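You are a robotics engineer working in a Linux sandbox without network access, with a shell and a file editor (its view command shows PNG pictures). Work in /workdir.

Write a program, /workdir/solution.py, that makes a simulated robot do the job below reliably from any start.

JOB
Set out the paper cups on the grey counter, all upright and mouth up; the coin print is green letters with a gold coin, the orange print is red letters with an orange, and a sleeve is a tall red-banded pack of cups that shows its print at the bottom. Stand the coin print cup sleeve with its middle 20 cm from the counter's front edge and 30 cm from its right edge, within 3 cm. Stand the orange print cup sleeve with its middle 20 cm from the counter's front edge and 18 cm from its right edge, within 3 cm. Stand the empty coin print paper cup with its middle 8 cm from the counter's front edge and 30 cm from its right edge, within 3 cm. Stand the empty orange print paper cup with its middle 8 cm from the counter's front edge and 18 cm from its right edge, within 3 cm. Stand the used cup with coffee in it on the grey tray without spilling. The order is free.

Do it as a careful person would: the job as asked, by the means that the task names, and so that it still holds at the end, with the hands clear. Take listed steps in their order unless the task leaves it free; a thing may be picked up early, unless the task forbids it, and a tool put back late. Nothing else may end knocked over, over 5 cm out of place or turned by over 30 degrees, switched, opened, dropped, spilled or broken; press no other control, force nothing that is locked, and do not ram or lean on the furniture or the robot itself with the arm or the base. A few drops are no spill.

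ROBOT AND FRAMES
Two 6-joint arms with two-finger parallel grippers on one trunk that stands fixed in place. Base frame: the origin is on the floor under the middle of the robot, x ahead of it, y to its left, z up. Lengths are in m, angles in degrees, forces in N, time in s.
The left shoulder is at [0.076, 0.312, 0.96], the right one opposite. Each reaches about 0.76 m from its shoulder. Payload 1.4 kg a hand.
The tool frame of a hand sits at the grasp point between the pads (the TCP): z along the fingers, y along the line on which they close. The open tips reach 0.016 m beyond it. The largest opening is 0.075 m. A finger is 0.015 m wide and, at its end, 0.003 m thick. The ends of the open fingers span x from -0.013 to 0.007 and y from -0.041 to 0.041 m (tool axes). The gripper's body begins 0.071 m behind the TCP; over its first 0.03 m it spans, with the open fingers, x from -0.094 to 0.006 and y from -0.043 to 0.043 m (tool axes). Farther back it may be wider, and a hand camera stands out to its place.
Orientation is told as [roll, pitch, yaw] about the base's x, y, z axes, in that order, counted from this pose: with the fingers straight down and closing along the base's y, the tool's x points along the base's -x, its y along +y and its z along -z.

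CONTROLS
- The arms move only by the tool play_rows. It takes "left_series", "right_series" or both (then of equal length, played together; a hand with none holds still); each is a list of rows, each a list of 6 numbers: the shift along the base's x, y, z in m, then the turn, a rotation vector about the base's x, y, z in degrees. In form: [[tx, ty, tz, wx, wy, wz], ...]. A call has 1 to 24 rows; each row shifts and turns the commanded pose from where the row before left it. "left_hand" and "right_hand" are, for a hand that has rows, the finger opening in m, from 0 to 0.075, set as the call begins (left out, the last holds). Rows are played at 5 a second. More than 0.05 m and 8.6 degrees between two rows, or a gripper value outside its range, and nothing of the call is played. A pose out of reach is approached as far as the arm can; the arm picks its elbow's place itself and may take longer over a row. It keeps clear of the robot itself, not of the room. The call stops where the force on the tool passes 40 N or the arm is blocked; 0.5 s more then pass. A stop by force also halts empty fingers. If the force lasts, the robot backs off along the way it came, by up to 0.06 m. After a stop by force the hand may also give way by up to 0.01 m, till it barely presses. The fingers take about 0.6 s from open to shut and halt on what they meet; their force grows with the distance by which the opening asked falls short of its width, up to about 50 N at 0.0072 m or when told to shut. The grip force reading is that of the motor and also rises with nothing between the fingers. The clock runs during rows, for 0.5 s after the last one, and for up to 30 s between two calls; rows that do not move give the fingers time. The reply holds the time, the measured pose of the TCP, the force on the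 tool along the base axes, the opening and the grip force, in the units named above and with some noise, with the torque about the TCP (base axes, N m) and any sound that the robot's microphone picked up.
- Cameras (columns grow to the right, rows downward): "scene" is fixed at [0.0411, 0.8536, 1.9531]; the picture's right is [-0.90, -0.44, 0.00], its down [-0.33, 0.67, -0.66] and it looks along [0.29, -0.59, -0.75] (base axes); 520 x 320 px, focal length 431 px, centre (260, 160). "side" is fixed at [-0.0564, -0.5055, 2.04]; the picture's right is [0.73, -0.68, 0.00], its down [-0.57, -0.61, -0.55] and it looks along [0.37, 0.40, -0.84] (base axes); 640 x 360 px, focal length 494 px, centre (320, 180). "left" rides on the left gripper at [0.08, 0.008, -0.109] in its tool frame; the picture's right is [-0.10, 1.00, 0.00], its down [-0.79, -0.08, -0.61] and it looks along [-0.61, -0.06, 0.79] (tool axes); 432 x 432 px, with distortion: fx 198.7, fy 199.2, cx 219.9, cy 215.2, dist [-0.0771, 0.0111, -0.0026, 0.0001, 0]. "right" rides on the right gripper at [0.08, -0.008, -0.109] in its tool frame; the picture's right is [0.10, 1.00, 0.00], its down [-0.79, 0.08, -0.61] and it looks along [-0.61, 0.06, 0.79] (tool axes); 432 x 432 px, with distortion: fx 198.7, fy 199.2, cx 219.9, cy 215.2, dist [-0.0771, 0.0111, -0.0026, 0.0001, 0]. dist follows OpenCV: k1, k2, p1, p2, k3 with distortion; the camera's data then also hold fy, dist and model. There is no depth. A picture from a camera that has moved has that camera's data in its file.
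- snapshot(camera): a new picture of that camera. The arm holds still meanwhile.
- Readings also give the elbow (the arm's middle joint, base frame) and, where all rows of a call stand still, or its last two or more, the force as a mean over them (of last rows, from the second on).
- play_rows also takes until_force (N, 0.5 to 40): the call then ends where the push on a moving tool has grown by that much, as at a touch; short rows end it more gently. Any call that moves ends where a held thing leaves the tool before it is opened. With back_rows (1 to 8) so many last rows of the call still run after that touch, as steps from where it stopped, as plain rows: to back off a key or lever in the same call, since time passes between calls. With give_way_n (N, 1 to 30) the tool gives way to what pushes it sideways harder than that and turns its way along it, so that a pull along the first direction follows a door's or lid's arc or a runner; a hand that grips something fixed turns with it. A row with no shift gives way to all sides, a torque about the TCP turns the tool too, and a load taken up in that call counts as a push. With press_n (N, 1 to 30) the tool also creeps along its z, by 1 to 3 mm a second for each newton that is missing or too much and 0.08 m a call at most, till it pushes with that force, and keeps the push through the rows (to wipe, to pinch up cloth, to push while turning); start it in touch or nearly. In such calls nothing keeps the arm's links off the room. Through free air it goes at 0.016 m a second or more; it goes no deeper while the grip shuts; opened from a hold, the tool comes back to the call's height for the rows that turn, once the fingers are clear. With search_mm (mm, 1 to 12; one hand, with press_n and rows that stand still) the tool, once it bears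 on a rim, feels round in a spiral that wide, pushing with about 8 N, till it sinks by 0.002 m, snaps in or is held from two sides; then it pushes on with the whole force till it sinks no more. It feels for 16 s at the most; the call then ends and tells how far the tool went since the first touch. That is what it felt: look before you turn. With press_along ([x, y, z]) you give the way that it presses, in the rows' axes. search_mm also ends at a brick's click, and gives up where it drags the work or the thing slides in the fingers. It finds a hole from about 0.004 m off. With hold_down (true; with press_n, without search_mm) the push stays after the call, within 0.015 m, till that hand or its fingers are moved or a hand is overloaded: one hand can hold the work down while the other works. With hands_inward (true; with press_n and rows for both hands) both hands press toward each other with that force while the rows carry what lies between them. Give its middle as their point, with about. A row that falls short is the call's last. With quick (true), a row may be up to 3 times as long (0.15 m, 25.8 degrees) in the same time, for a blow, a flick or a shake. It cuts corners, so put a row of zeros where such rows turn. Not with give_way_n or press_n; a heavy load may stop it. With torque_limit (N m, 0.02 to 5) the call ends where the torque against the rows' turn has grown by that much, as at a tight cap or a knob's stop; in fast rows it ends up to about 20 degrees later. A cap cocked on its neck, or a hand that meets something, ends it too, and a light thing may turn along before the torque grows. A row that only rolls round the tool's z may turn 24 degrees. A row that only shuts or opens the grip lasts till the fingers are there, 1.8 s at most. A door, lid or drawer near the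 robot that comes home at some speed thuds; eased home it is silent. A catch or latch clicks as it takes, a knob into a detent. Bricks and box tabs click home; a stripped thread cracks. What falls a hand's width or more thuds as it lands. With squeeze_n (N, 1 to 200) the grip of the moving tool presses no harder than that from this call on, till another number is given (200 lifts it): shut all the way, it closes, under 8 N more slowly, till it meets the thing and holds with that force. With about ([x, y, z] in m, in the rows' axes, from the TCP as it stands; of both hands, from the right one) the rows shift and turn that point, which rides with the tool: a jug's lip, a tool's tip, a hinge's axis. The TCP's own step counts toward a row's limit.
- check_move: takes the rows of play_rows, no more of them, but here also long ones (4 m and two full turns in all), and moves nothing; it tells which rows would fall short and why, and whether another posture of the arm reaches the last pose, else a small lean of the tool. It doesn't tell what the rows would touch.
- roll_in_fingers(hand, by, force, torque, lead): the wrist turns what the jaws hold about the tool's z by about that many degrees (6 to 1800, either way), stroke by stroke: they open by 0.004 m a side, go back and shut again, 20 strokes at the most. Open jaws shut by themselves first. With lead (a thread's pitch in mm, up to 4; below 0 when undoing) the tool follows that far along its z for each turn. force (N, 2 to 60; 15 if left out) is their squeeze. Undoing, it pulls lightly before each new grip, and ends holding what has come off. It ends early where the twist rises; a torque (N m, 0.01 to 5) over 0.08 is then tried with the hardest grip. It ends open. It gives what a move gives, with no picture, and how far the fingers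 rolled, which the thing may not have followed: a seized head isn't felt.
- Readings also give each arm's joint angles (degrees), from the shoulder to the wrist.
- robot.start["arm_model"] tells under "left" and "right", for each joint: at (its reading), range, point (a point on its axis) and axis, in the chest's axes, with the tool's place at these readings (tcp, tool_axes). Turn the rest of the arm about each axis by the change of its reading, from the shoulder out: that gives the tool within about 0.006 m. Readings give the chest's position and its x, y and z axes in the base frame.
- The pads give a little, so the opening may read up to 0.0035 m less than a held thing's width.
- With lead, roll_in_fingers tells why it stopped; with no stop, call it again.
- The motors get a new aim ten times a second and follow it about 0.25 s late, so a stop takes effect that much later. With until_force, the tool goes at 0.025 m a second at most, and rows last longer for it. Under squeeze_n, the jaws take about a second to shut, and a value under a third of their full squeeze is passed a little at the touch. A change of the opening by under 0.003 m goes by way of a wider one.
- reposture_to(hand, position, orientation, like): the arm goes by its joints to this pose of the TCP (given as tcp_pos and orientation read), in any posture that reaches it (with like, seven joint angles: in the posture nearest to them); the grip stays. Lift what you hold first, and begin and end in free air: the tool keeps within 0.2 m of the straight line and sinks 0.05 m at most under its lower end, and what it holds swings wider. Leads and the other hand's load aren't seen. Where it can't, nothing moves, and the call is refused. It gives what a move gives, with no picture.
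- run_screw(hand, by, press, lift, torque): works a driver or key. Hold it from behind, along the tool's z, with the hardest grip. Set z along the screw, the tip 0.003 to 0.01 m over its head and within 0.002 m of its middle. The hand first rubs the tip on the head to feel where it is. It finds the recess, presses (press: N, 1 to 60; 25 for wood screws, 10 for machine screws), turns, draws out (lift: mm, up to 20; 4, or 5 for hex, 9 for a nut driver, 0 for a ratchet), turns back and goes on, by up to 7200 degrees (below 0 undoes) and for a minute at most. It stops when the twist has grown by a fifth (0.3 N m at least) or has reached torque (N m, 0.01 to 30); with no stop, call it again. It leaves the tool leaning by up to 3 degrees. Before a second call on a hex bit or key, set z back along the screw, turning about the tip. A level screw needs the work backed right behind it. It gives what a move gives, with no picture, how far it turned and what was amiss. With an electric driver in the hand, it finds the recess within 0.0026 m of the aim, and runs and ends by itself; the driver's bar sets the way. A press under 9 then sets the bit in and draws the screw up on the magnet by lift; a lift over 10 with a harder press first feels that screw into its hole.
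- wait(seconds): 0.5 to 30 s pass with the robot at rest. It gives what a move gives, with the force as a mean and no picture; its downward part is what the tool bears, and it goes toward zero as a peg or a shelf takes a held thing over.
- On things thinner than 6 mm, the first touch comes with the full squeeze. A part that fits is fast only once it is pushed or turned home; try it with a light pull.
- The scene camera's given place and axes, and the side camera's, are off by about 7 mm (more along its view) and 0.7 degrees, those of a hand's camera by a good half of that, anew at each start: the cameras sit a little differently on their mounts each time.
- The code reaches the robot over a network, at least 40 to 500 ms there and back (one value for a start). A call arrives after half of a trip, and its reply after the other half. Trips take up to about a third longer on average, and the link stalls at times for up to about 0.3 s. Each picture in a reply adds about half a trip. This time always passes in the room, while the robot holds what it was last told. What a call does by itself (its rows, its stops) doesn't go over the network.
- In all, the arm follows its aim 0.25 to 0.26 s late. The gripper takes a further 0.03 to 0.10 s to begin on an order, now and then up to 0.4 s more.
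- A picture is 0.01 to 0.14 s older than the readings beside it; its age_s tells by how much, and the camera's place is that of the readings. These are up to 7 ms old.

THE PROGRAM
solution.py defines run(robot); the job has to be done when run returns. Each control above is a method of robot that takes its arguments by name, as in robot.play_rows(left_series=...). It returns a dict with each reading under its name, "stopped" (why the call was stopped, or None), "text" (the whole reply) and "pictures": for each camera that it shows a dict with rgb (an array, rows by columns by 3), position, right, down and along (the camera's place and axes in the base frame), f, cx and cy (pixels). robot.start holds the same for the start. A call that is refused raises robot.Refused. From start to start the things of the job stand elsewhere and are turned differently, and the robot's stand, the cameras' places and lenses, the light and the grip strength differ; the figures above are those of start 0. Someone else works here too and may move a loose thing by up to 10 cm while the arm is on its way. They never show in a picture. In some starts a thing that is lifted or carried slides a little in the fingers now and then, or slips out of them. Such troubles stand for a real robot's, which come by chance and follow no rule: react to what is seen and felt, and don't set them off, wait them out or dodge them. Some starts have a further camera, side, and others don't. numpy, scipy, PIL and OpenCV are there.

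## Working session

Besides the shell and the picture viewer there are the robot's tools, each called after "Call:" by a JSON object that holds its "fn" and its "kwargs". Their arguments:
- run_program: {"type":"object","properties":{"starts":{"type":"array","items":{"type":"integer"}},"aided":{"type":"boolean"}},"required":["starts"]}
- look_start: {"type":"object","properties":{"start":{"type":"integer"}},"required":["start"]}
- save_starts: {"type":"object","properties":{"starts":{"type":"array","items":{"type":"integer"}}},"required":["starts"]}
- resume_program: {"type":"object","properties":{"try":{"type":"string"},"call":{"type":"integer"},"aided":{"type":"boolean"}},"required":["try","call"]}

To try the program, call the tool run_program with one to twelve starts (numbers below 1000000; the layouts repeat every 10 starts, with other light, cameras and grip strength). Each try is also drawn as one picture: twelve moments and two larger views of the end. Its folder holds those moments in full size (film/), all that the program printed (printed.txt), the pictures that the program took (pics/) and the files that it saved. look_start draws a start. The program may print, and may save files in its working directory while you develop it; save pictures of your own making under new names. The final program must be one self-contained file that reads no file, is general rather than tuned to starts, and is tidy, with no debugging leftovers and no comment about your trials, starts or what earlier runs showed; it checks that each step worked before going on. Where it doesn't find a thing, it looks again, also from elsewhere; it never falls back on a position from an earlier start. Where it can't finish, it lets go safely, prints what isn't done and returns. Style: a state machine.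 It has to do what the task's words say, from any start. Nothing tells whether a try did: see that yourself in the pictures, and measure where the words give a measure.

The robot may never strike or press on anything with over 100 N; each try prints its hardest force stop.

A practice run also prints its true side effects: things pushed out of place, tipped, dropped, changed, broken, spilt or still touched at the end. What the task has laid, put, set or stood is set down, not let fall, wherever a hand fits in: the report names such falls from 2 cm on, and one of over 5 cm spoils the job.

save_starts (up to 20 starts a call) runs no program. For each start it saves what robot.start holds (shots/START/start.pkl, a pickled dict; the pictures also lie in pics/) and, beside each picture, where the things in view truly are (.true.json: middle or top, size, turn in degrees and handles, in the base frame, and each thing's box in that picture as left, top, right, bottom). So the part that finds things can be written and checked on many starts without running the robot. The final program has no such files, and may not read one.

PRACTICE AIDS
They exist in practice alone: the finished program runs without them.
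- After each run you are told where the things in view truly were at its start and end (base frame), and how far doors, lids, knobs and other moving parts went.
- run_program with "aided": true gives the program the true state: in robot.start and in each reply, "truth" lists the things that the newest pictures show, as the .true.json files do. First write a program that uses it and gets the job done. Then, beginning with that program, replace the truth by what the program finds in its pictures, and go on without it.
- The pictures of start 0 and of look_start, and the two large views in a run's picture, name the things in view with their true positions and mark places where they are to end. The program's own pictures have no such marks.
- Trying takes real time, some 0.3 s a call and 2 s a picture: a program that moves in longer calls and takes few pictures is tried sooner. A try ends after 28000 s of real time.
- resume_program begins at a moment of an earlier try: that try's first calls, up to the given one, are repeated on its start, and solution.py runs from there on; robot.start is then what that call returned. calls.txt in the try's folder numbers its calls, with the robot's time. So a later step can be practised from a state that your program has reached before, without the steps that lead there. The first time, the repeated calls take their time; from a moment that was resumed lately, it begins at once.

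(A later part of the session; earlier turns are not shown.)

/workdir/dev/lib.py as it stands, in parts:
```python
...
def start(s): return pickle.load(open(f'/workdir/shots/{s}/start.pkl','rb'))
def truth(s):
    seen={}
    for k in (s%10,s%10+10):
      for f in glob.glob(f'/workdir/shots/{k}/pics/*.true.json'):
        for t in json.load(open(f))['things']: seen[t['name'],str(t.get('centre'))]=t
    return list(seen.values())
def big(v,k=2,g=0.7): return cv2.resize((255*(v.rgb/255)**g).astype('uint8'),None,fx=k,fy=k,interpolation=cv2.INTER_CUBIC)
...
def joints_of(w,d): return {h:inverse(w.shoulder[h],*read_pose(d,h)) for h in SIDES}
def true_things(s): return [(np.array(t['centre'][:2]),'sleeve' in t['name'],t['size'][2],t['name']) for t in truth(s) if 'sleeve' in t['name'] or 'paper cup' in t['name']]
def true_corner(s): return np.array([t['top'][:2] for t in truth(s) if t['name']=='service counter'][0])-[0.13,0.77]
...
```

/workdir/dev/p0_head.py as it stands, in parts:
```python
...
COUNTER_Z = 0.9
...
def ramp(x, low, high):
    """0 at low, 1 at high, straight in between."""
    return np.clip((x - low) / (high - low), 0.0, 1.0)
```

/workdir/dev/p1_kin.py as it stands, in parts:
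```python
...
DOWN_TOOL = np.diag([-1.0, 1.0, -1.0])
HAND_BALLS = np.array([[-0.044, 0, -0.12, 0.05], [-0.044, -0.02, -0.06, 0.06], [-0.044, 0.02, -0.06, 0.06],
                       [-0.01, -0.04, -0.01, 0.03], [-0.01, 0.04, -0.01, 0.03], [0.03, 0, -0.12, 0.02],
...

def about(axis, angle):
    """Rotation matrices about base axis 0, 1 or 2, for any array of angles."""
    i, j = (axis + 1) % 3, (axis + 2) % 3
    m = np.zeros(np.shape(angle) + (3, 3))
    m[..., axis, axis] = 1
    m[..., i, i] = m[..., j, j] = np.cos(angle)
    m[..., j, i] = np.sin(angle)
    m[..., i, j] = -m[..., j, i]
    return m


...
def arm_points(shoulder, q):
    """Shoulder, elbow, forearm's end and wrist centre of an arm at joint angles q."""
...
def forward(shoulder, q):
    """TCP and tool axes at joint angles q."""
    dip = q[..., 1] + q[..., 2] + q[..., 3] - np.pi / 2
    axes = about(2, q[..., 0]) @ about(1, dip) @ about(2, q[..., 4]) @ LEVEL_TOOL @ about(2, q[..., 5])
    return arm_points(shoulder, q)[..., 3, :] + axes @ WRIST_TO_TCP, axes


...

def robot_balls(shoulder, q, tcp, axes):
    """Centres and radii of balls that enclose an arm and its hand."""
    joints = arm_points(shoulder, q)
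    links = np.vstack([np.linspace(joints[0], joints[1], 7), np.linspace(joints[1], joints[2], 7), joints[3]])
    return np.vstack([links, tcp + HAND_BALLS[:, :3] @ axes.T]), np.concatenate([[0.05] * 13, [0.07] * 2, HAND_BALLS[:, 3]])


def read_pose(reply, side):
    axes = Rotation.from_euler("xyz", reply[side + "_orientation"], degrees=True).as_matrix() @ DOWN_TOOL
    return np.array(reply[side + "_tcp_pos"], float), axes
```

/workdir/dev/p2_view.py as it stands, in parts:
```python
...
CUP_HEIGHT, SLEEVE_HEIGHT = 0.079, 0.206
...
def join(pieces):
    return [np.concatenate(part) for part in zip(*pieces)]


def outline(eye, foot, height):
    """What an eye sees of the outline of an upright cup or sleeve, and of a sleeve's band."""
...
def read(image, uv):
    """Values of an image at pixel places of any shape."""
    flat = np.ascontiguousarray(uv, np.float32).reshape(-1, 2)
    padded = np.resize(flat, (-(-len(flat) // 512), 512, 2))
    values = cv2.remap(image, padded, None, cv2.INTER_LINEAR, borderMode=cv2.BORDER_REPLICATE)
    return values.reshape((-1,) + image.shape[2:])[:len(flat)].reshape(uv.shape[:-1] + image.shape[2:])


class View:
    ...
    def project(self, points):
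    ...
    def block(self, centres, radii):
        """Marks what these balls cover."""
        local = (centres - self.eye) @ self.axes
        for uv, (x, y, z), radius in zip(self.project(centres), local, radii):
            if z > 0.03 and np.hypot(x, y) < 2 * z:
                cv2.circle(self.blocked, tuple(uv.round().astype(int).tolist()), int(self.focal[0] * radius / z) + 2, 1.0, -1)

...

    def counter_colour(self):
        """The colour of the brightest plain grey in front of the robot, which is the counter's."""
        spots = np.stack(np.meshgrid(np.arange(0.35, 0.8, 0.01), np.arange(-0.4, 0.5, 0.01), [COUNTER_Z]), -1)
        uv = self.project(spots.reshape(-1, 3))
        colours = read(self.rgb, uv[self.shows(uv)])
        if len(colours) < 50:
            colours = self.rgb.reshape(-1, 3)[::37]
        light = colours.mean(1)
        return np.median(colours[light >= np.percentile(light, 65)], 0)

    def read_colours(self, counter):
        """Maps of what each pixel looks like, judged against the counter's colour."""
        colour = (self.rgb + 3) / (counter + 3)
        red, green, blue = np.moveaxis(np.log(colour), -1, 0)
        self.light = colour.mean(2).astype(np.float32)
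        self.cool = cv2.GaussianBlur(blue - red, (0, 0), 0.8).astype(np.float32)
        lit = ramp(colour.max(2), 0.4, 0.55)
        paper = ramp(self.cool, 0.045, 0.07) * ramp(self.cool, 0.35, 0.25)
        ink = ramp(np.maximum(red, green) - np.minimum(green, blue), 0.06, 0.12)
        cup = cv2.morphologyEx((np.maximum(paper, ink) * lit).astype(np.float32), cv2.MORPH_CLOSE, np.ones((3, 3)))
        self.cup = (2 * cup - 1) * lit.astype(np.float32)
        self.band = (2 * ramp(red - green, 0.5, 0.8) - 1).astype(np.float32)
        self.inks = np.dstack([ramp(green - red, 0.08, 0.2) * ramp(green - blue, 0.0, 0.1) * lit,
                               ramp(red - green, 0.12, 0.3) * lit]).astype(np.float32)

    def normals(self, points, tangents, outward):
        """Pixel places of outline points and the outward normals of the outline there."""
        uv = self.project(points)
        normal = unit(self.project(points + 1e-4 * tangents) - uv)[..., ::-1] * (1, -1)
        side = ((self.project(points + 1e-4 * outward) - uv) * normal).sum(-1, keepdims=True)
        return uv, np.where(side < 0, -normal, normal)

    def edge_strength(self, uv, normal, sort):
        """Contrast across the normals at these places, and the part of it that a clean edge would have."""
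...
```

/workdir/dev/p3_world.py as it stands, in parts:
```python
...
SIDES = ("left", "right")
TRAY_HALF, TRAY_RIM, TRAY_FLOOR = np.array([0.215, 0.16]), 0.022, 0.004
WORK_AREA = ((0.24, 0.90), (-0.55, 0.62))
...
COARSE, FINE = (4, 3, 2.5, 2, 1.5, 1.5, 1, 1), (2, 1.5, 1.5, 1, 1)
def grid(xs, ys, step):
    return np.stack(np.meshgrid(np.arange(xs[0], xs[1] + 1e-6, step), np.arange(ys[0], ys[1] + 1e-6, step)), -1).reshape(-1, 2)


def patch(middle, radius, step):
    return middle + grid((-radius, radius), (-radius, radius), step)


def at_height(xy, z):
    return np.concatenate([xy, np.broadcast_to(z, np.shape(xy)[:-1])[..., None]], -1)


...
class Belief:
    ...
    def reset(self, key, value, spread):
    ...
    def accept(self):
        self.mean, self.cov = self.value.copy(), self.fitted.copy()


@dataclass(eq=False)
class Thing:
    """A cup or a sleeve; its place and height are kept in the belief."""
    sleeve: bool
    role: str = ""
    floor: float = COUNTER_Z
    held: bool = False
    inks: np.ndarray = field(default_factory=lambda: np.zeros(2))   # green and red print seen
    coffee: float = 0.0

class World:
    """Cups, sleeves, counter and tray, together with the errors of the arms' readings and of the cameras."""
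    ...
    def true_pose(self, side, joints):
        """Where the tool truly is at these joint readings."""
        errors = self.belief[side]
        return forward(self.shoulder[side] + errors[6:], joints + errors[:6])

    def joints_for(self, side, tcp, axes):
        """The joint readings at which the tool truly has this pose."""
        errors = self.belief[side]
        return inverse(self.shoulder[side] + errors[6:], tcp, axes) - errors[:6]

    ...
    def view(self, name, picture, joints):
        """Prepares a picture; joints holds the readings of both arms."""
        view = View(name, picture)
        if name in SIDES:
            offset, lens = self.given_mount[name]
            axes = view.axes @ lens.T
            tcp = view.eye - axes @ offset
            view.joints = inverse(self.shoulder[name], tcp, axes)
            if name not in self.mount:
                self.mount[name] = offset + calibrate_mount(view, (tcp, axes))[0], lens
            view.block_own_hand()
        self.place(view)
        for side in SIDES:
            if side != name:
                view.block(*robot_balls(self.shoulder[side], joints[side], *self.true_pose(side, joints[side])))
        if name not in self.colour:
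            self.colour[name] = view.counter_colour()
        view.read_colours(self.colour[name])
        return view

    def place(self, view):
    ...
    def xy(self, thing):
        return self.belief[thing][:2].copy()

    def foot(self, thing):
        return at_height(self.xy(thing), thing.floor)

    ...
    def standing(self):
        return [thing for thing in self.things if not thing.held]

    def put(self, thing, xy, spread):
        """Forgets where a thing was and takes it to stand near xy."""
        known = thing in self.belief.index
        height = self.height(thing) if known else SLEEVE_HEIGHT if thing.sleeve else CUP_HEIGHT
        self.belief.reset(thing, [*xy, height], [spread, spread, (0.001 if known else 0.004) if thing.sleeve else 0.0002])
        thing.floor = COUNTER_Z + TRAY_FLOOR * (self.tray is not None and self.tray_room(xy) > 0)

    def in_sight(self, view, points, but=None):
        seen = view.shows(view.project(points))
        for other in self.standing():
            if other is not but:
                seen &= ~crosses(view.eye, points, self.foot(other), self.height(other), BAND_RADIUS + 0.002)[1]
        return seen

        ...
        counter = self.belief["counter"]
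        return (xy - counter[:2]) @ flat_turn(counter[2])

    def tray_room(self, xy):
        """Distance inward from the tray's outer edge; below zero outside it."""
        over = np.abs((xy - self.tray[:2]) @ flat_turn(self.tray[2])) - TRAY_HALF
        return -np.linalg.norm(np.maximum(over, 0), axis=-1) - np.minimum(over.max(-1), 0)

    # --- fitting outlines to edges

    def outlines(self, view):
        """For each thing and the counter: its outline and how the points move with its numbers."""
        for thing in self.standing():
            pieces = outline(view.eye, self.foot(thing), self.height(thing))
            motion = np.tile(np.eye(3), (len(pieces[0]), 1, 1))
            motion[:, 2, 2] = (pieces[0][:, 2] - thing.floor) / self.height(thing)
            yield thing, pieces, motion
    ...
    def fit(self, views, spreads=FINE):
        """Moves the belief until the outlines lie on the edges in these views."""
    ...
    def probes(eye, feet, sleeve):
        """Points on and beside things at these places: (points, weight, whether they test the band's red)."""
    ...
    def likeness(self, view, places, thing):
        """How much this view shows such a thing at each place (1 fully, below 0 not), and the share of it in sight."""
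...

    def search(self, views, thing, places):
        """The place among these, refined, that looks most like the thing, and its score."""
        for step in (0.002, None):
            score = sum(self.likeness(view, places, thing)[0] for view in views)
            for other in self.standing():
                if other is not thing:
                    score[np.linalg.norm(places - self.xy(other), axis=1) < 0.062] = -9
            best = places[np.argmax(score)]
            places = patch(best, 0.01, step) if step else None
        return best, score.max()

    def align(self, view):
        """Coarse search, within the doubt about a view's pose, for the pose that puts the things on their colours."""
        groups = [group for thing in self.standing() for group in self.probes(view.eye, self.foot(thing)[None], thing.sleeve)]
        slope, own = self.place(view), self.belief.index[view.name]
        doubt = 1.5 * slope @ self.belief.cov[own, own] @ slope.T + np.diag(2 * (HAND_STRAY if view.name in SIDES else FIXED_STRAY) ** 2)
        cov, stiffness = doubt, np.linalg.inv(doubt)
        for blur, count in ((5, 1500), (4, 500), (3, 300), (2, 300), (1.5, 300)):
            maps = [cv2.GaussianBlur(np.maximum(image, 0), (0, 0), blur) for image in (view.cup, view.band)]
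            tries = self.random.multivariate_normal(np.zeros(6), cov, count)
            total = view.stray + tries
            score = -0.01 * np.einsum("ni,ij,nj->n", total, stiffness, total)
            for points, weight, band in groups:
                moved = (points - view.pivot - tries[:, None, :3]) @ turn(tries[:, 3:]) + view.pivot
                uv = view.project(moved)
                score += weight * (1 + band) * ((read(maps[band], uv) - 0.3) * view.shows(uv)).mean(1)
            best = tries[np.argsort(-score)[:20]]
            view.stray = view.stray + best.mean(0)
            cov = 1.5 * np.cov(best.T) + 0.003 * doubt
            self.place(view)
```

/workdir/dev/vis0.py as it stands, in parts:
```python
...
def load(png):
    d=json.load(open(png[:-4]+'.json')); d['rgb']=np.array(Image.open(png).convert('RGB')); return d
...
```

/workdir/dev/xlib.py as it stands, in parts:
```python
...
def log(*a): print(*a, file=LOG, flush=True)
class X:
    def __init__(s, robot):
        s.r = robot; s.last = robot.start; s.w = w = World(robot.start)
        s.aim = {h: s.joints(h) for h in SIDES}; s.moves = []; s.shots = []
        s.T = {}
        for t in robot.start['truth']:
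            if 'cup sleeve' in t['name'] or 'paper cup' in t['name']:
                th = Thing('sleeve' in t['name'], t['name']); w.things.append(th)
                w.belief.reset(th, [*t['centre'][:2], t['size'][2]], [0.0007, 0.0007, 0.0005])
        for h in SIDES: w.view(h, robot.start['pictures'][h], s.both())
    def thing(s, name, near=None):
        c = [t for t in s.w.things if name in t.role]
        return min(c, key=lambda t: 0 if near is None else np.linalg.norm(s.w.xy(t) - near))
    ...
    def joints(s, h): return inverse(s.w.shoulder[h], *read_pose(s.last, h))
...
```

View /tmp/m.png

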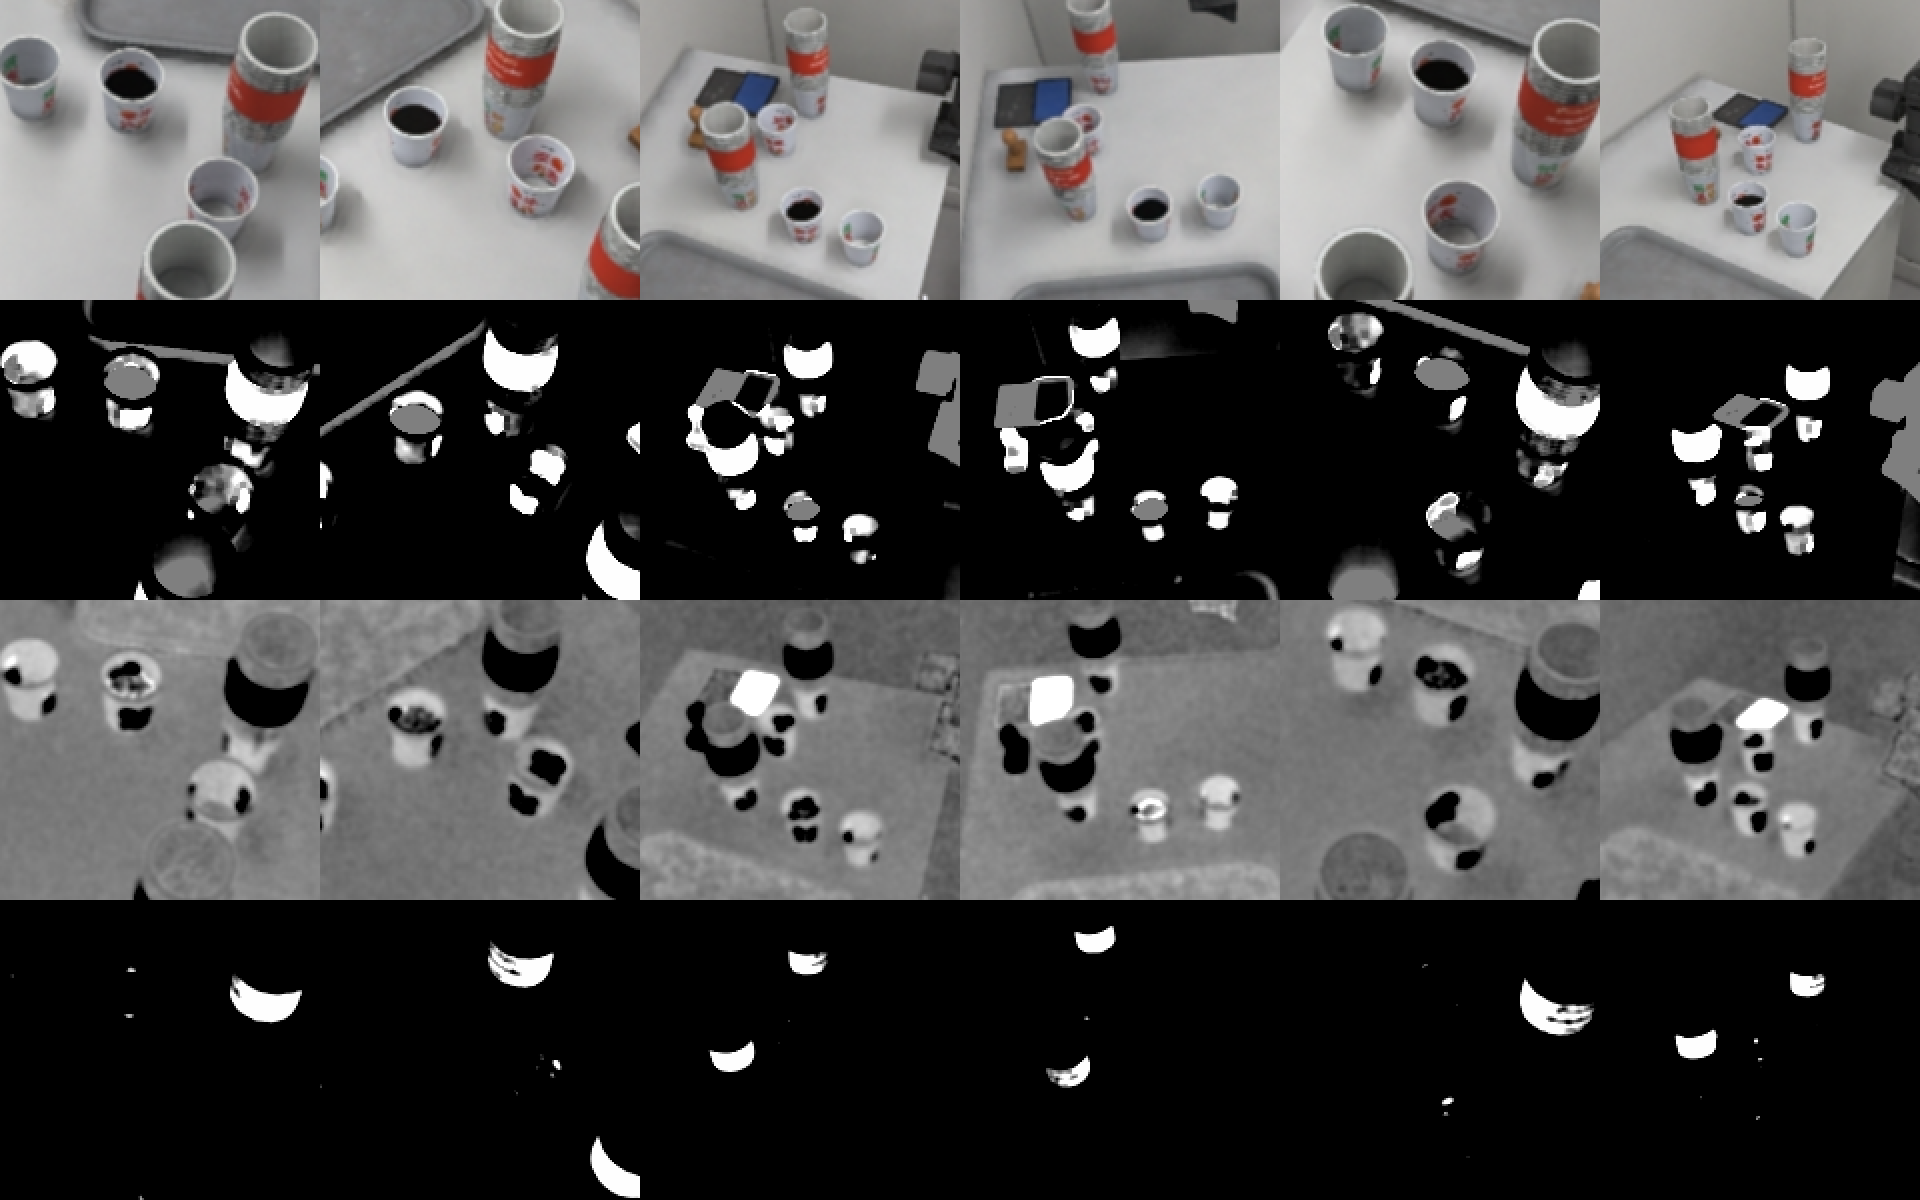

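```bash
cd /workdir && cat >> dev/lib.py <<'E'
def true_world(s,d=None):
    w=World(d or start(s))
    for p,sl,h,n in true_things(s):
        th=Thing(sl,n); w.things.append(th); w.belief.reset(th,[*p,h],[0.0007,0.0007,0.0005])
    return w
def true_tray(s): return [np.array([*t['top'][:2],np.radians((t['yaw']+90)%180-90)]) for t in truth(s) if t['name']=='tray'][0]
E
cat > /tmp/a.py <<'E'
exec(open('/workdir/dev/lib.py').read())
def stats(w,v,s):
    c=true_corner(s); tr=true_tray(s); w.tray=tr
    G=grid((c[0]+0.02,0.73),(c[1]+0.02,c[1]+0.48),0.005); P=at_height(G,0.9); ok=w.in_sight(v,P)&(w.tray_room(G)<-0.02)
    for th in w.things: ok&=np.linalg.norm(G-w.xy(th),axis=1)>0.045
    cc=read(v.cool,v.project(P[ok])) if ok.sum()>10 else np.zeros(2)
    cl=read(v.light,v.project(P[ok])) if ok.sum()>10 else np.zeros(2)
    G=patch(tr[:2],0.12,0.005); P=at_height(G,0.904); ok=w.in_sight(v,P)
    tc=read(v.cool,v.project(P[ok])) if ok.sum()>10 else np.zeros(2)
    tl=read(v.light,v.project(P[ok])) if ok.sum()>10 else np.zeros(2)
    pp=[];pl=[]
    for th in w.things:
        P=w.probes(v.eye,w.foot(th)[None],False)[0][0][0]; ok=w.in_sight(v,P,th)
        if ok.sum():
            uv=v.project(P[ok]); k=read(v.inks,uv).max(1)<0.02; pp+=list(read(v.cool,uv)[k]); pl+=list(read(v.light,uv)[k])
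    f=lambda a,q=(5,50,95):np.percentile(a,q).round(3) if len(a) else 0
    print(s,v.name,'counter',f(cc),f(cl,(3,50)),'tray',f(tc),f(tl,(50,)),'paper',f(pp,(25,50,75)),f(pl,(5,50)))
for s in range(20):
    if s%10==4: continue
    d=start(s); w=true_world(s); J=joints_of(w,d)
    for n in ('scene','side')[:1+(s<6)]:
        v=w.view(n,d['pictures'][n],J); w.align(v); w.fit([v],COARSE); w.belief.accept(); stats(w,v,s)
for s in (5,0,16,3):
    w=true_world(s)
    for k,(tag,cam,r,last) in enumerate(pickle.load(open(f'/workdir/runs/007_start{s}/log.pkl','rb'))):
        if cam in SIDES and k%5==2:
            v=w.view(cam,r['pictures'][cam],joints_of(w,last)); w.align(v); w.fit([v],COARSE); w.belief.accept(); stats(w,v,s)
E
python3 /tmp/a.py
```

```text
0 scene counter [-0.011 -0.001  0.012] [0.409 1.002] tray [0.007 0.019 0.037] [0.685] paper [0.025 0.053 0.071] [0.65  0.776]
0 side counter [-0.012 -0.002  0.012] [0.409 1.01 ] tray [0.01  0.02  0.037] [0.693] paper [0.004 0.046 0.063] [0.558 0.73 ]
1 scene counter [-0.02  -0.007  0.023] [0.43  0.984] tray [0.    0.011 0.03 ] [0.695] paper [0.015 0.042 0.066] [0.621 0.767]
1 side counter [-0.018 -0.006  0.011] [0.341 0.933] tray [-0.001  0.01   0.025] [0.687] paper [0.025 0.053 0.061] [0.467 0.669]
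2 scene counter [-0.012 -0.005  0.004] [0.673 0.999] tray [0.003 0.012 0.03 ] [0.7] paper [-0.002  0.033  0.052] [0.613 0.746]
2 side counter [-0.014 -0.007  0.003] [0.71  1.005] tray [-0.001  0.009  0.026] [0.689] paper [0.018 0.043 0.059] [0.64  0.767]
3 scene counter [-0.009 -0.002  0.008] [0.528 0.996] tray [0.008 0.017 0.035] [0.677] paper [0.013 0.041 0.052] [0.5   0.672]
3 side counter [-0.011 -0.002  0.008] [0.709 0.996] tray [0.008 0.017 0.035] [0.663] paper [0.026 0.053 0.07 ] [0.623 0.784]
5 scene counter [-0.009 -0.001  0.006] [0.785 1.002] tray [-0.004  0.008  0.027] [0.635] paper [0.012 0.043 0.058] [0.617 0.761]
5 side counter [-0.007  0.001  0.008] [0.699 1.005] tray [0.003 0.014 0.031] [0.638] paper [0.016 0.044 0.059] [0.581 0.773]
6 scene counter [-0.012 -0.001  0.006] [0.347 1.   ] tray [-0.002  0.009  0.026] [0.674] paper [0.019 0.046 0.061] [0.627 0.791]
7 scene counter [-0.013 -0.002  0.007] [0.826 1.   ] tray [0.001 0.014 0.034] [0.645] paper [0.033 0.059 0.074] [0.623 0.741]
8 scene counter [-0.015 -0.005  0.005] [0.429 0.996] tray [-0.003  0.005  0.015] [0.687] paper [0.022 0.045 0.056] [0.676 0.78 ]
9 scene counter [-0.018 -0.009  0.002] [0.658 1.014] tray [-0.006  0.006  0.024] [0.708] paper [0.003 0.031 0.046] [0.504 0.765]
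10 scene counter [-0.01  -0.     0.009] [0.586 1.004] tray [0.003 0.012 0.03 ] [0.712] paper [0.017 0.038 0.058] [0.625 0.759]
11 scene counter [-0.021 -0.009  0.561] [0.368 0.999] tray [-0.004  0.006  0.024] [0.674] paper [0.01  0.04  0.058] [0.621 0.764]
12 scene counter [-0.017 -0.004  0.005] [0.658 0.996] tray [-0.004  0.007  0.024] [0.683] paper [-0.003  0.025  0.049] [0.626 0.794]
13 scene counter [-0.01  -0.001  0.009] [0.737 0.996] tray [0.002 0.014 0.033] [0.649] paper [0.023 0.053 0.067] [0.656 0.786]
15 scene counter [-0.014 -0.006  0.002] [0.797 1.013] tray [-0.008  0.002  0.018] [0.648] paper [0.001 0.032 0.051] [0.63  0.749]
16 scene counter [-0.012 -0.002  0.008] [0.842 1.002] tray [0.007 0.017 0.035] [0.676] paper [0.004 0.032 0.057] [0.542 0.792]
17 scene counter [-0.009 -0.001  0.008] [0.748 0.996] tray [0.006 0.016 0.033] [0.653] paper [0.012 0.049 0.063] [0.549 0.739]
18 scene counter [-0.024 -0.008  0.003] [0.458 1.007] tray [-0.006  0.003  0.018] [0.752] paper [-0.008  0.023  0.038] [0.521 0.682]
19 scene counter [-0.016 -0.003  0.007] [0.718 1.014] tray [-0.005  0.005  0.024] [0.697] paper [0.03  0.051 0.062] [0.631 0.769]
5 right counter [-0.029 -0.02  -0.011] [0.83  1.034] tray [-0.021 -0.01   0.01 ] [0.758] paper [0.048 0.055 0.062] [0.798 0.936]
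5 right counter [-0.034 -0.021 -0.013] [1.073 1.28 ] tray [-0.018 -0.009  0.005] [0.851] paper [0.038 0.048 0.058] [0.825 1.026]
5 right counter [-0.032 -0.021 -0.012] [0.918 1.157] tray [-0.017 -0.008  0.006] [0.794] paper [0.031 0.045 0.057] [0.75  0.898]
5 left counter [-0.019 -0.009 -0.002] [0.862 0.994] tray [-0.01   0.     0.018] [0.657] paper [0.059 0.068 0.075] [0.688 0.841]
5 left counter [-0.024 -0.01  -0.002] [0.759 0.987] tray [-0.01   0.001  0.019] [0.677] paper [0.055 0.064 0.07 ] [0.72  0.826]
0 right counter [-0.014 -0.005  0.004] [0.394 1.049] tray [0.001 0.012 0.024] [0.741] paper [0.056 0.065 0.073] [0.598 0.743]
0 right counter [-0.009  0.001  0.015] [0.292 0.945] tray [0.009 0.018 0.033] [0.688] paper [0.063 0.072 0.08 ] [0.634 0.774]
0 right counter [-0.013 -0.003  0.008] [0.513 0.972] tray [0.007 0.017 0.031] [0.68] paper [0.057 0.067 0.073] [0.617 0.729]
0 left counter [-0.007  0.001  0.012] [0.733 0.99 ] tray [0.009 0.02  0.038] [0.661] paper [0.054 0.076 0.085] [0.632 0.784]
0 left counter [-0.007  0.002  0.016] [0.712 0.945] tray [0.001 0.01  0.034] [0.553] paper [0.056 0.074 0.082] [0.587 0.766]
16 right counter [-0.006  0.005  0.018] [0.783 0.971] tray [0.013 0.022 0.031] [0.687] paper [0.064 0.077 0.087] [0.531 0.75 ]
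16 right counter [-0.006  0.004  0.017] [0.854 1.012] tray [0.012 0.022 0.03 ] [0.733] paper [0.057 0.076 0.085] [0.546 0.789]
16 right counter [-0.004  0.005  0.017] [0.83  1.007] tray [0.014 0.022 0.027] [0.684] paper [0.055 0.069 0.081] [0.544 0.731]
16 left counter [-0.008  0.     0.009] [0.857 0.993] tray [0.008 0.017 0.034] [0.645] paper [0.065 0.073 0.082] [0.658 0.796]
16 left counter [-0.003  0.009  0.016] [0.656 0.823] tray [0.008 0.019 0.039] [0.528] paper [0.066 0.08  0.088] [0.572 0.673]
3 right counter [-0.036 -0.019 -0.011] [0.698 0.976] tray [-0.016 -0.006  0.008] [0.853] paper [0.028 0.049 0.06 ] [0.714 0.887]
3 right counter [-0.038 -0.031 -0.017] [0.825 1.149] tray [-0.015 -0.01   0.   ] [0.841] paper [0.028 0.037 0.051] [0.707 0.85 ]
3 right counter [-0.038 -0.028 -0.017] [0.798 1.075] tray [-0.016 -0.007  0.005] [0.818] paper [0.023 0.04  0.051] [0.683 0.825]
3 left counter [-0.011 -0.002  0.006] [0.816 0.988] tray [0.006 0.016 0.033] [0.694] paper [0.053 0.07  0.081] [0.68  0.782]
3 left counter [-0.014 -0.005  0.004] [0.817 1.008] tray [0.005 0.016 0.033] [0.684] paper [0.061 0.071 0.078] [0.662 0.785]
```

```bash
cd /workdir && python3 - <<'E'
p='/workdir/dev/p2_view.py'; s=open(p).read()
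a=s.index("    def counter_colour(self):"); b=s.index("    def normals(self")
s=s[:a]+'''    def read_colours(self, counter):
        """Maps of what each pixel looks like, judged against the counter's colour."""
        colour = (self.rgb + 3) / (counter + 3)
        red, green, blue = np.moveaxis(np.log(colour), -1, 0)
        self.light = colour.mean(2).astype(np.float32)
        cool = cv2.GaussianBlur(blue - red, (0, 0), 0.8)
        lit = ramp(colour.max(2), 0.3, 0.45).astype(np.float32)
        paper = ramp(cool, 0.02, 0.04) * ramp(cool, 0.35, 0.25)
        ink = ramp(np.maximum(red, green) - np.minimum(green, blue), 0.055, 0.1)
        cup = cv2.morphologyEx((np.maximum(paper, ink) * lit).astype(np.float32), cv2.MORPH_CLOSE, np.ones((3, 3)))
        self.cup = (2 * cup - 1) * lit
        self.band = (2 * ramp(red - green, 0.4, 0.7) - 1).astype(np.float32)
        self.grey = (ramp(np.abs(cool - 0.01), 0.08, 0.05) * lit).astype(np.float32)
        self.inks = np.dstack([ramp(green - red, 0.08, 0.2) * ramp(green - blue, 0.0, 0.1) * lit,
                               ramp(red - green, 0.12, 0.3) * lit]).astype(np.float32)

'''+s[b:]
open(p,'w').write(s)
p='/workdir/dev/p3_world.py'; s=open(p).read()
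s=s.replace('''        if name not in self.colour:
            self.colour[name] = view.counter_colour()
        view.read_colours(self.colour[name])
        return view
''','''        view.read_colours(self.counter_colour(view))
        return view

    def counter_colour(self, view):
        """The colour that this picture gives to the lit counter round the known things."""
        places = grid(*WORK_AREA, 0.01)
        if self.standing():
            distance = np.min([np.linalg.norm(places - self.xy(thing), axis=1) for thing in self.standing()], 0)
            places = places[(distance > 0.06) & (distance < 0.16)]
        spots = at_height(places, COUNTER_Z)
        colours = read(view.rgb, view.project(spots))[self.in_sight(view, spots)]
        if len(colours) > 100 or view.name not in self.colour:
            colours = colours if len(colours) > 100 else view.rgb.reshape(-1, 3)[::37]
            light = colours.mean(1)
            self.colour[view.name] = np.median(colours[light >= np.percentile(light, 65)], 0)
        return self.colour[view.name]
''')
open(p,'w').write(s)
E
cat > /tmp/a.py <<'E'
exec(open('/workdir/dev/lib.py').read())
for s in range(0,20,1):
    d=start(s); w=World(d); J=joints_of(w,d); t0=time.time()
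    v=w.view('scene',d['pictures']['scene'],J)
    T=true_things(s) if s%10!=4 else []
    out=[]
    for sl in (True,True,True,False,False,False,False):
        th=Thing(sl); xy,sc=w.search([v],th,grid(*WORK_AREA,0.008)); sh=w.likeness(v,xy[None],th)[1][0]
        e=min([np.linalg.norm(xy-p) for p,k,h,n in T if k==sl]+[9])
        if len(out)!=2:
            w.put(th,xy,0.01); w.things.append(th); w.fit([v],COARSE); su=v.support.get(th,(0,0))[1]
        else: su=0; v.read_colours(w.counter_colour(v))
        out.append('%s%.2f/%.2f t%.2f e%3d'%('S' if sl else 'c',sc,sh,su,min(e*1000,999)))
    print(s,' | '.join(out),'%.1fs'%(time.time()-t0))
E
python3 /tmp/a.py
```

```text
0 S0.80/1.00 t0.74 e 19 | S0.69/1.00 t0.71 e 17 | S0.01/0.03 t0.00 e503 | c0.85/1.00 t0.75 e 16 | c0.91/1.00 t0.82 e 24 | c0.77/1.00 t0.77 e 20 | c0.64/1.00 t0.49 e478 0.8s
1 S0.65/1.00 t0.73 e 21 | S0.76/0.93 t0.70 e 34 | S0.26/0.33 t0.00 e115 | c0.72/1.00 t0.80 e 19 | c0.57/0.57 t0.81 e 24 | c0.67/1.00 t0.80 e 17 | c0.31/1.00 t0.47 e458 0.7s
2 S0.68/1.00 t0.70 e 21 | S0.57/1.00 t0.72 e 21 | S0.01/0.05 t0.00 e577 | c0.52/1.00 t0.76 e 20 | c0.36/0.43 t0.67 e 18 | c0.21/1.00 t0.47 e157 | c0.17/1.00 t0.80 e 24 0.8s
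3 S0.42/1.00 t0.71 e  5 | S0.06/0.68 t0.37 e 56 | S0.06/0.20 t0.00 e408 | c0.72/1.00 t0.77 e 14 | c0.50/1.00 t0.36 e471 | c0.46/1.00 t0.57 e110 | c0.48/1.00 t0.71 e  9 0.7s
4 S0.57/1.00 t0.79 e999 | S0.65/1.00 t0.75 e999 | S0.00/0.00 t0.00 e999 | c0.52/1.00 t0.84 e999 | c0.45/1.00 t0.82 e999 | c0.31/1.00 t0.83 e999 | c0.22/1.00 t0.43 e999 0.8s
5 S0.64/1.00 t0.71 e 35 | S0.65/1.00 t0.74 e 20 | S0.06/0.77 t0.00 e 53 | c0.70/1.00 t0.83 e 20 | c0.60/0.96 t0.79 e 70 | c0.39/1.00 t0.81 e 22 | c0.24/0.43 t0.74 e155 0.8s
6 S0.67/1.00 t0.72 e  9 | S0.67/1.00 t0.75 e  7 | S0.00/0.00 t0.00 e564 | c0.87/1.00 t0.78 e 21 | c0.80/1.00 t0.78 e 13 | c0.53/1.00 t0.79 e  7 | c0.10/0.32 t0.33 e117 0.8s
7 S0.72/1.00 t0.75 e 15 | S0.78/1.00 t0.75 e 12 | S0.10/0.70 t0.00 e118 | c0.84/0.86 t0.80 e 11 | c0.80/1.00 t0.77 e 12 | c0.74/0.79 t0.80 e 12 | c0.37/0.39 t0.49 e135 0.7s
8 S0.68/1.00 t0.75 e 22 | S0.55/1.00 t0.72 e 26 | S0.00/0.00 t0.00 e350 | c0.81/1.00 t0.80 e 15 | c0.84/1.00 t0.80 e 16 | c0.65/1.00 t0.75 e 24 | c0.08/0.11 t0.00 e239 0.7s
9 S0.44/1.00 t0.75 e 17 | S0.49/1.00 t0.75 e 16 | S0.00/0.00 t0.00 e504 | c0.44/1.00 t0.82 e 16 | c0.40/1.00 t0.61 e 33 | c0.21/1.00 t0.32 e161 | c0.16/1.00 t0.81 e 16 0.8s
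10 S0.63/1.00 t0.72 e 13 | S0.48/1.00 t0.70 e  7 | S0.02/0.75 t0.00 e 84 | c0.60/0.75 t0.73 e 16 | c0.35/0.65 t0.51 e156 | c0.35/1.00 t0.79 e 14 | c0.38/1.00 t0.80 e 13 0.8s
11 S0.81/1.00 t0.78 e 23 | S0.55/1.00 t0.75 e 17 | S0.14/0.80 t0.00 e134 | c0.74/1.00 t0.75 e 19 | c0.72/1.00 t0.77 e 24 | c0.47/1.00 t0.77 e 16 | c0.33/0.43 t0.54 e168 0.7s
12 S0.54/1.00 t0.74 e  7 | S0.52/1.00 t0.74 e 11 | S0.00/0.00 t0.00 e394 | c0.75/1.00 t0.82 e  9 | c0.36/1.00 t0.53 e 42 | c0.23/0.36 t0.07 e130 | c0.07/0.07 t0.00 e 94 0.8s
13 S0.65/1.00 t0.76 e  3 | S0.47/1.00 t0.71 e  9 | S0.00/0.00 t0.00 e409 | c0.70/1.00 t0.76 e  3 | c0.55/1.00 t0.80 e  6 | c0.37/1.00 t0.79 e  5 | c0.09/0.14 t0.00 e234 0.8s
14 S0.54/1.00 t0.76 e999 | S0.35/1.00 t0.75 e999 | S0.06/0.38 t0.00 e999 | c0.26/1.00 t0.78 e999 | c0.19/0.47 t0.81 e999 | c0.14/1.00 t0.81 e999 | c0.16/1.00 t0.67 e999 0.8s
15 S0.58/1.00 t0.75 e 28 | S0.55/1.00 t0.74 e 22 | S0.05/0.81 t0.00 e 90 | c0.58/1.00 t0.80 e 10 | c0.45/1.00 t0.75 e 20 | c0.45/1.00 t0.72 e 14 | c0.37/0.39 t0.71 e144 0.8s
16 S0.56/1.00 t0.71 e 12 | S0.45/1.00 t0.71 e  8 | S0.01/0.12 t0.00 e536 | c0.38/1.00 t0.48 e 50 | c0.36/0.43 t0.69 e 12 | c0.35/0.65 t0.37 e107 | c0.11/1.00 t0.61 e362 0.8s
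17 S0.71/1.00 t0.75 e 10 | S0.57/1.00 t0.74 e  7 | S0.02/0.03 t0.00 e743 | c0.55/1.00 t0.84 e  4 | c0.49/1.00 t0.83 e  2 | c0.44/1.00 t0.84 e  3 | c0.22/0.96 t0.40 e155 0.8s
18 S0.38/1.00 t0.73 e 13 | S0.03/0.03 t0.04 e697 | S0.00/0.00 t0.00 e352 | c0.53/1.00 t0.79 e 11 | c0.45/1.00 t0.63 e133 | c0.18/1.00 t0.75 e  8 | c0.22/1.00 t0.76 e  7 0.8s
19 S0.82/1.00 t0.77 e  7 | S0.77/1.00 t0.68 e  7 | S0.26/0.73 t0.00 e269 | c0.86/1.00 t0.84 e  5 | c0.63/1.00 t0.80 e  7 | c0.53/0.53 t0.84 e 18 | c0.20/1.00 t0.53 e175 0.8s
```

```bash
cd /workdir && python3 - <<'E'
p='/workdir/dev/p3_world.py'; s=open(p).read()
a=s.index("    def search(self"); b=s.index("    def align(self")
s=s[:a]+'''    def sharpness(self, view, places, thing):
        """How well such a thing's outline lies on edges at each of these close places, and the share in sight."""
        middle = places.mean(0)
        height = self.height(thing) if thing in self.things else SLEEVE_HEIGHT if thing.sleeve else CUP_HEIGHT
        points, tangents, outward, sort = outline(view.eye, at_height(middle, self.floor_at(middle)), height)
        seen = self.in_sight(view, points, thing)
        if not seen.any():
            return np.zeros(len(places)), 0.0
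        normal = view.normals(points[seen], tangents[seen], outward[seen])[1]
        uv = view.project(points[seen] + at_height(places - middle, 0.0)[:, None])
        return view.edge_strength(uv, normal, sort[seen])[1].mean(1), seen.mean()

    def match(self, views, thing, xy, radius=0.012):
        """The best place for the thing close to xy, how good it looks there, and in how many views' worth."""
        places = patch(xy, radius, 0.0015)
        total, quality, sight = np.zeros(len(places)), 0.0, 0.0
        for view in views:
            edges, share = self.sharpness(view, places, thing)
            if share > 0.2:
                score = 0.4 * self.likeness(view, places, thing)[0] + 2 * (edges - 0.3) * share
                total, quality, sight = total + score, quality + score.max(), sight + share
        return Match(places[np.argmax(total)], quality / (sight + 0.15), sight)

    def search(self, views, thing, places):
        """The best match for the thing at any of these places."""
        for other in self.standing():
            if other is not thing:
                places = places[np.linalg.norm(places - self.xy(other), axis=1) > 0.062]
        score = sum(self.likeness(view, places, thing)[0] for view in views)
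        matches = []
        for _ in range(6):
            best = places[np.argmax(score)]
            matches.append(self.match(views, thing, best))
            score[np.linalg.norm(places - best, axis=1) < 0.025] = -np.inf
        return max(matches, key=lambda match: match.quality)

'''+s[b:]
s=s.replace('''@dataclass(eq=False)
class Thing:''','''@dataclass
class Match:
    xy: np.ndarray
    quality: float
    sight: float


@dataclass(eq=False)
class Thing:''')
s=s.replace('''        thing.floor = COUNTER_Z + TRAY_FLOOR * (self.tray is not None and self.tray_room(xy) > 0)
''','''        thing.floor = self.floor_at(xy)
''')
s=s.replace('''    # --- fitting outlines''','''    def floor_at(self, xy):
        return COUNTER_Z + TRAY_FLOOR * (self.tray is not None and self.tray_room(xy) > 0)

    # --- fitting outlines''')
s=s.replace("slope @ self.belief.cov[own, own] @ slope.T","slope @ self.belief.fitted[own, own] @ slope.T")
open(p,'w').write(s)
E
cat > /tmp/a.py <<'E'
exec(open('/workdir/dev/lib.py').read())
for s in range(0,20,1):
    d=start(s); w=World(d); J=joints_of(w,d); t0=time.time()
    v=w.view('scene',d['pictures']['scene'],J)
    T=true_things(s) if s%10!=4 else []
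    out=[]
    for sl in (True,True,True,False,False,False,False):
        th=Thing(sl); m=w.search([v],th,grid(*WORK_AREA,0.008))
        e=min([np.linalg.norm(m.xy-p) for p,k,h,n in T if k==sl]+[9]); su=0
        if m.quality>0.4:
            w.put(th,m.xy,0.03); w.things.append(th); w.fit([v],COARSE); su=v.support.get(th,(0,0))[1]; v.read_colours(w.counter_colour(v))
        out.append('%s%5.2f/%.1f t%.2f e%3d'%('S' if sl else 'c',m.quality,m.sight,su,min(e*1000,999)))
    print('%2d'%s,'|'.join(out),'%.1fs'%(time.time()-t0))
E
python3 /tmp/a.py
```

```text
 0 S 1.08/1.0 t0.74 e 20|S 0.96/1.0 t0.71 e 15|S-0.31/0.2 t0.00 e337|c 1.26/1.0 t0.82 e 18|c 1.12/1.0 t0.77 e 19|c 1.11/1.0 t0.75 e 12|c 0.45/1.0 t0.49 e465 1.0s
 1 S 1.05/1.0 t0.75 e 21|S 0.96/0.9 t0.72 e  8|S 0.44/0.8 t0.54 e 63|c 1.22/0.6 t0.81 e  1|c 1.11/1.0 t0.81 e  9|c 1.14/1.0 t0.80 e  6|c 0.78/0.9 t0.45 e452 1.1s
 2 S 0.99/1.0 t0.72 e 16|S 0.95/1.0 t0.71 e  8|S 0.00/0.0 t0.00 e452|c 0.96/1.0 t0.76 e 12|c 1.03/1.0 t0.81 e  3|c 0.92/0.5 t0.63 e  8|c 0.64/1.0 t0.47 e158 1.0s
 3 S 0.84/1.0 t0.71 e  7|S 0.81/1.0 t0.71 e  2|S 0.10/1.0 t0.00 e 67|c 1.13/1.0 t0.79 e  5|c 0.93/1.0 t0.70 e 12|c 0.44/1.0 t0.56 e 41|c 0.31/1.0 t0.00 e474 0.9s
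 4 S 1.06/1.0 t0.79 e999|S 1.02/1.0 t0.75 e999|S 0.00/0.0 t0.00 e999|c 1.16/1.0 t0.84 e999|c 1.11/1.0 t0.81 e999|c 1.14/1.0 t0.84 e999|c 0.30/1.0 t0.00 e999 0.8s
 5 S 1.13/1.0 t0.73 e 26|S 0.96/1.0 t0.72 e 29|S 0.00/0.0 t0.00 e592|c 1.17/1.0 t0.83 e 15|c 1.12/1.0 t0.79 e 19|c 1.03/1.0 t0.81 e 10|c 0.92/0.5 t0.73 e152 0.9s
 6 S 1.08/1.0 t0.74 e  8|S 1.05/1.0 t0.72 e 16|S 0.00/0.0 t0.00 e571|c 1.13/1.0 t0.78 e 13|c 1.13/0.9 t0.78 e 17|c 1.11/1.0 t0.80 e 10|c 0.74/0.3 t0.00 e 93 1.0s
 7 S 1.13/1.0 t0.75 e 15|S 1.00/1.0 t0.75 e 12|S 0.16/1.0 t0.00 e 97|c 1.35/0.7 t0.81 e 18|c 1.09/1.0 t0.77 e  9|c 1.07/0.7 t0.81 e 13|c 0.71/0.4 t0.00 e135 1.0s
 8 S 1.07/1.0 t0.75 e 20|S 0.90/1.0 t0.72 e 28|S 0.00/0.0 t0.00 e332|c 1.17/1.0 t0.79 e 14|c 1.09/1.0 t0.80 e 12|c 1.00/1.0 t0.75 e 20|c 0.96/0.3 t0.73 e109 1.0s
 9 S 1.01/1.0 t0.75 e 14|S 0.95/1.0 t0.76 e 13|S 0.00/0.0 t0.00 e506|c 1.15/1.0 t0.84 e  1|c 1.09/1.0 t0.82 e  2|c 1.06/1.0 t0.82 e  3|c 0.16/1.0 t0.00 e178 0.8s
10 S 0.95/1.0 t0.72 e 12|S 0.86/1.0 t0.71 e  9|S-0.29/0.2 t0.00 e408|c 0.88/0.6 t0.74 e 17|c 1.06/1.0 t0.80 e 12|c 1.03/1.0 t0.80 e 14|c 0.78/0.3 t0.65 e 96 1.0s
11 S 1.14/1.0 t0.78 e 24|S 1.09/1.0 t0.75 e 15|S 0.12/1.0 t0.00 e122|c 1.16/1.0 t0.77 e 23|c 1.11/1.0 t0.78 e 13|c 1.07/1.0 t0.75 e 17|c 0.76/0.6 t0.73 e201 1.0s
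12 S 1.04/1.0 t0.74 e  9|S 1.02/1.0 t0.74 e  8|S 0.00/0.0 t0.00 e386|c 1.08/1.0 t0.82 e  7|c 1.02/1.0 t0.80 e  6|c 0.95/1.0 t0.78 e  8|c 0.96/0.3 t0.00 e180 1.0s
13 S 1.08/1.0 t0.75 e  4|S 0.93/1.0 t0.71 e  6|S-0.30/0.2 t0.00 e366|c 1.04/1.0 t0.77 e 11|c 1.05/1.0 t0.81 e  7|c 1.03/1.0 t0.79 e  6|c 0.57/1.0 t0.56 e466 0.9s
14 S 1.05/1.0 t0.76 e999|S 0.99/1.0 t0.75 e999|S 0.00/0.0 t0.00 e999|c 0.92/1.0 t0.79 e999|c 0.96/1.0 t0.81 e999|c 0.90/0.5 t0.80 e999|c 0.90/0.3 t0.00 e999 0.9s
15 S 1.08/1.0 t0.75 e 23|S 1.07/1.0 t0.74 e 15|S 0.40/0.2 t0.65 e521|c 0.97/1.0 t0.81 e 10|c 0.93/1.0 t0.74 e 13|c 0.95/1.0 t0.75 e 12|c 0.78/0.4 t0.72 e148 1.1s
16 S 0.92/1.0 t0.71 e 15|S 0.88/1.0 t0.71 e  8|S 0.00/0.0 t0.00 e595|c 0.93/1.0 t0.79 e 11|c 1.03/0.5 t0.72 e 22|c 0.65/0.7 t0.45 e132|c 0.51/1.0 t0.54 e363 0.9s
17 S 1.04/1.0 t0.75 e 13|S 1.03/1.0 t0.75 e 14|S 0.00/0.0 t0.00 e737|c 1.20/1.0 t0.85 e 15|c 1.15/1.0 t0.83 e  7|c 1.13/1.0 t0.84 e  5|c 0.44/1.0 t0.44 e321 0.9s
18 S 0.95/1.0 t0.73 e 12|S 0.00/0.0 t0.00 e700|S 0.00/0.0 t0.00 e700|c 1.18/1.0 t0.78 e 20|c 0.96/1.0 t0.63 e126|c 0.82/1.0 t0.76 e 16|c 0.82/1.0 t0.77 e 18 0.8s
19 S 1.16/1.0 t0.78 e  8|S 0.90/1.0 t0.66 e 14|S 0.35/0.7 t0.00 e261|c 1.34/1.0 t0.84 e  8|c 1.20/0.6 t0.84 e 10|c 1.16/1.0 t0.78 e  8|c 0.79/0.3 t0.00 e393 1.0s
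```

```bash
cd /workdir && python3 - <<'E'
p='/workdir/dev/p1_kin.py'; s=open(p).read()
a=s.index("HAND_BALLS = "); b=s.index("def about(")
s=s[:a]+'''FINGER_BALLS = np.array([   # x, y, z and radius in the tool frame, with the fingers open
    [0.001, 0.039, 0.011, 0.006], [0.001, 0.041, -0.012, 0.007], [0.0, 0.046, -0.035, 0.008], [-0.002, 0.05, -0.057, 0.011],
    [-0.022, 0.041, -0.008, 0.006], [-0.048, 0.045, -0.035, 0.008], [-0.083, 0.05, -0.057, 0.012], [-0.044, 0.05, -0.057, 0.012],
    [-0.076, 0.026, -0.088, 0.02], [-0.012, 0.026, -0.088, 0.02]])
HAND_BALLS = np.vstack([FINGER_BALLS, FINGER_BALLS * (1, -1, 1, 1),
                        [[-0.044, 0, -0.115, 0.04], [0.03, 0, -0.12, 0.014], [0.056, 0, -0.12, 0.012], [0.082, 0, -0.122, 0.02]]])
LINK_SHARES = np.linspace(0, 1, 6)[:, None]


'''+s[b:]
a=s.index("def robot_balls("); b=s.index("def read_pose(")
s=s[:a]+'''def robot_balls(shoulder, q):
    """Centres and radii of balls that stand for an arm and its hand; the upper arm's come first."""
    points, (tcp, axes) = arm_points(shoulder, q), forward(shoulder, q)
    links = [points[..., k, None, :] * (1 - LINK_SHARES) + points[..., k + 1, None, :] * LINK_SHARES for k in (0, 1)]
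    hand = tcp[..., None, :] + np.einsum("...ij,nj->...ni", axes, HAND_BALLS[:, :3])
    return np.concatenate([*links, points[..., 3:, :], hand], -2), np.concatenate([[0.045] * 13, HAND_BALLS[:, 3]])


'''+s[b:]
open(p,'w').write(s)
p='/workdir/dev/p3_world.py'; s=open(p).read()
s=s.replace("view.block(*robot_balls(self.shoulder[side], joints[side], *self.true_pose(side, joints[side])))","view.block(*self.balls(side, joints[side]))")
s=s.replace('''    def joints_for(self''','''    def balls(self, side, joints):
        errors = self.belief[side]
        return robot_balls(self.shoulder[side] + errors[6:], joints + errors[:6])

    def joints_for(self''')
open(p,'w').write(s)
p='/workdir/dev/p2_view.py'; s=open(p).read()
s=s.replace("int(self.focal[0] * radius / z) + 2, 1.0, -1)","int(self.focal[0] * (radius + 0.025) / z), 1.0, -1)")
open(p,'w').write(s)
E
cat > /tmp/a.py <<'E'
exec(open('/workdir/dev/lib.py').read())
ims=[]
for s in (5,0,16,3):
    w=true_world(s); L=pickle.load(open(f'/workdir/runs/007_start{s}/log.pkl','rb'))
    for k,(tag,cam,r,last) in enumerate(L):
        if cam in SIDES and k%3==2:
            v=w.view(cam,r['pictures'][cam],joints_of(w,last)); w.align(v); w.fit([v],COARSE); w.belief.accept()
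    d=start(s); J=joints_of(w,d)
    for cam in ('scene','side'):
        v=w.view(cam,d['pictures'][cam],J); w.align(v); w.fit([v],COARSE); w.belief.accept()
        for h in SIDES:
            im=big(v,4,0.5); C,R=w.balls(h,J[h]); uv=v.project(C); z=(C-v.eye)@v.axes[:,2]
            for u,r_,zz in zip(uv,R,z): cv2.circle(im,tuple(((u+.5)*4).astype(int).tolist()),int(4*v.focal[0]*r_/zz),(0,255,255),1,cv2.LINE_AA)
            c=(uv[14:].mean(0)*4).astype(int)
            if 150<c[0]<im.shape[1]-150 and 150<c[1]<im.shape[0]-150:
                im=np.pad(im,((250,250),(250,250),(0,0))); ims.append(im[c[1]:c[1]+500,c[0]:c[0]+500])
print(len(ims)); ims=ims[:8]
cv2.imwrite('/tmp/m.png',np.vstack([np.hstack(ims[:4]),np.hstack(ims[4:8])])[...,::-1])
E
python3 /tmp/a.py
```

```text
15
```

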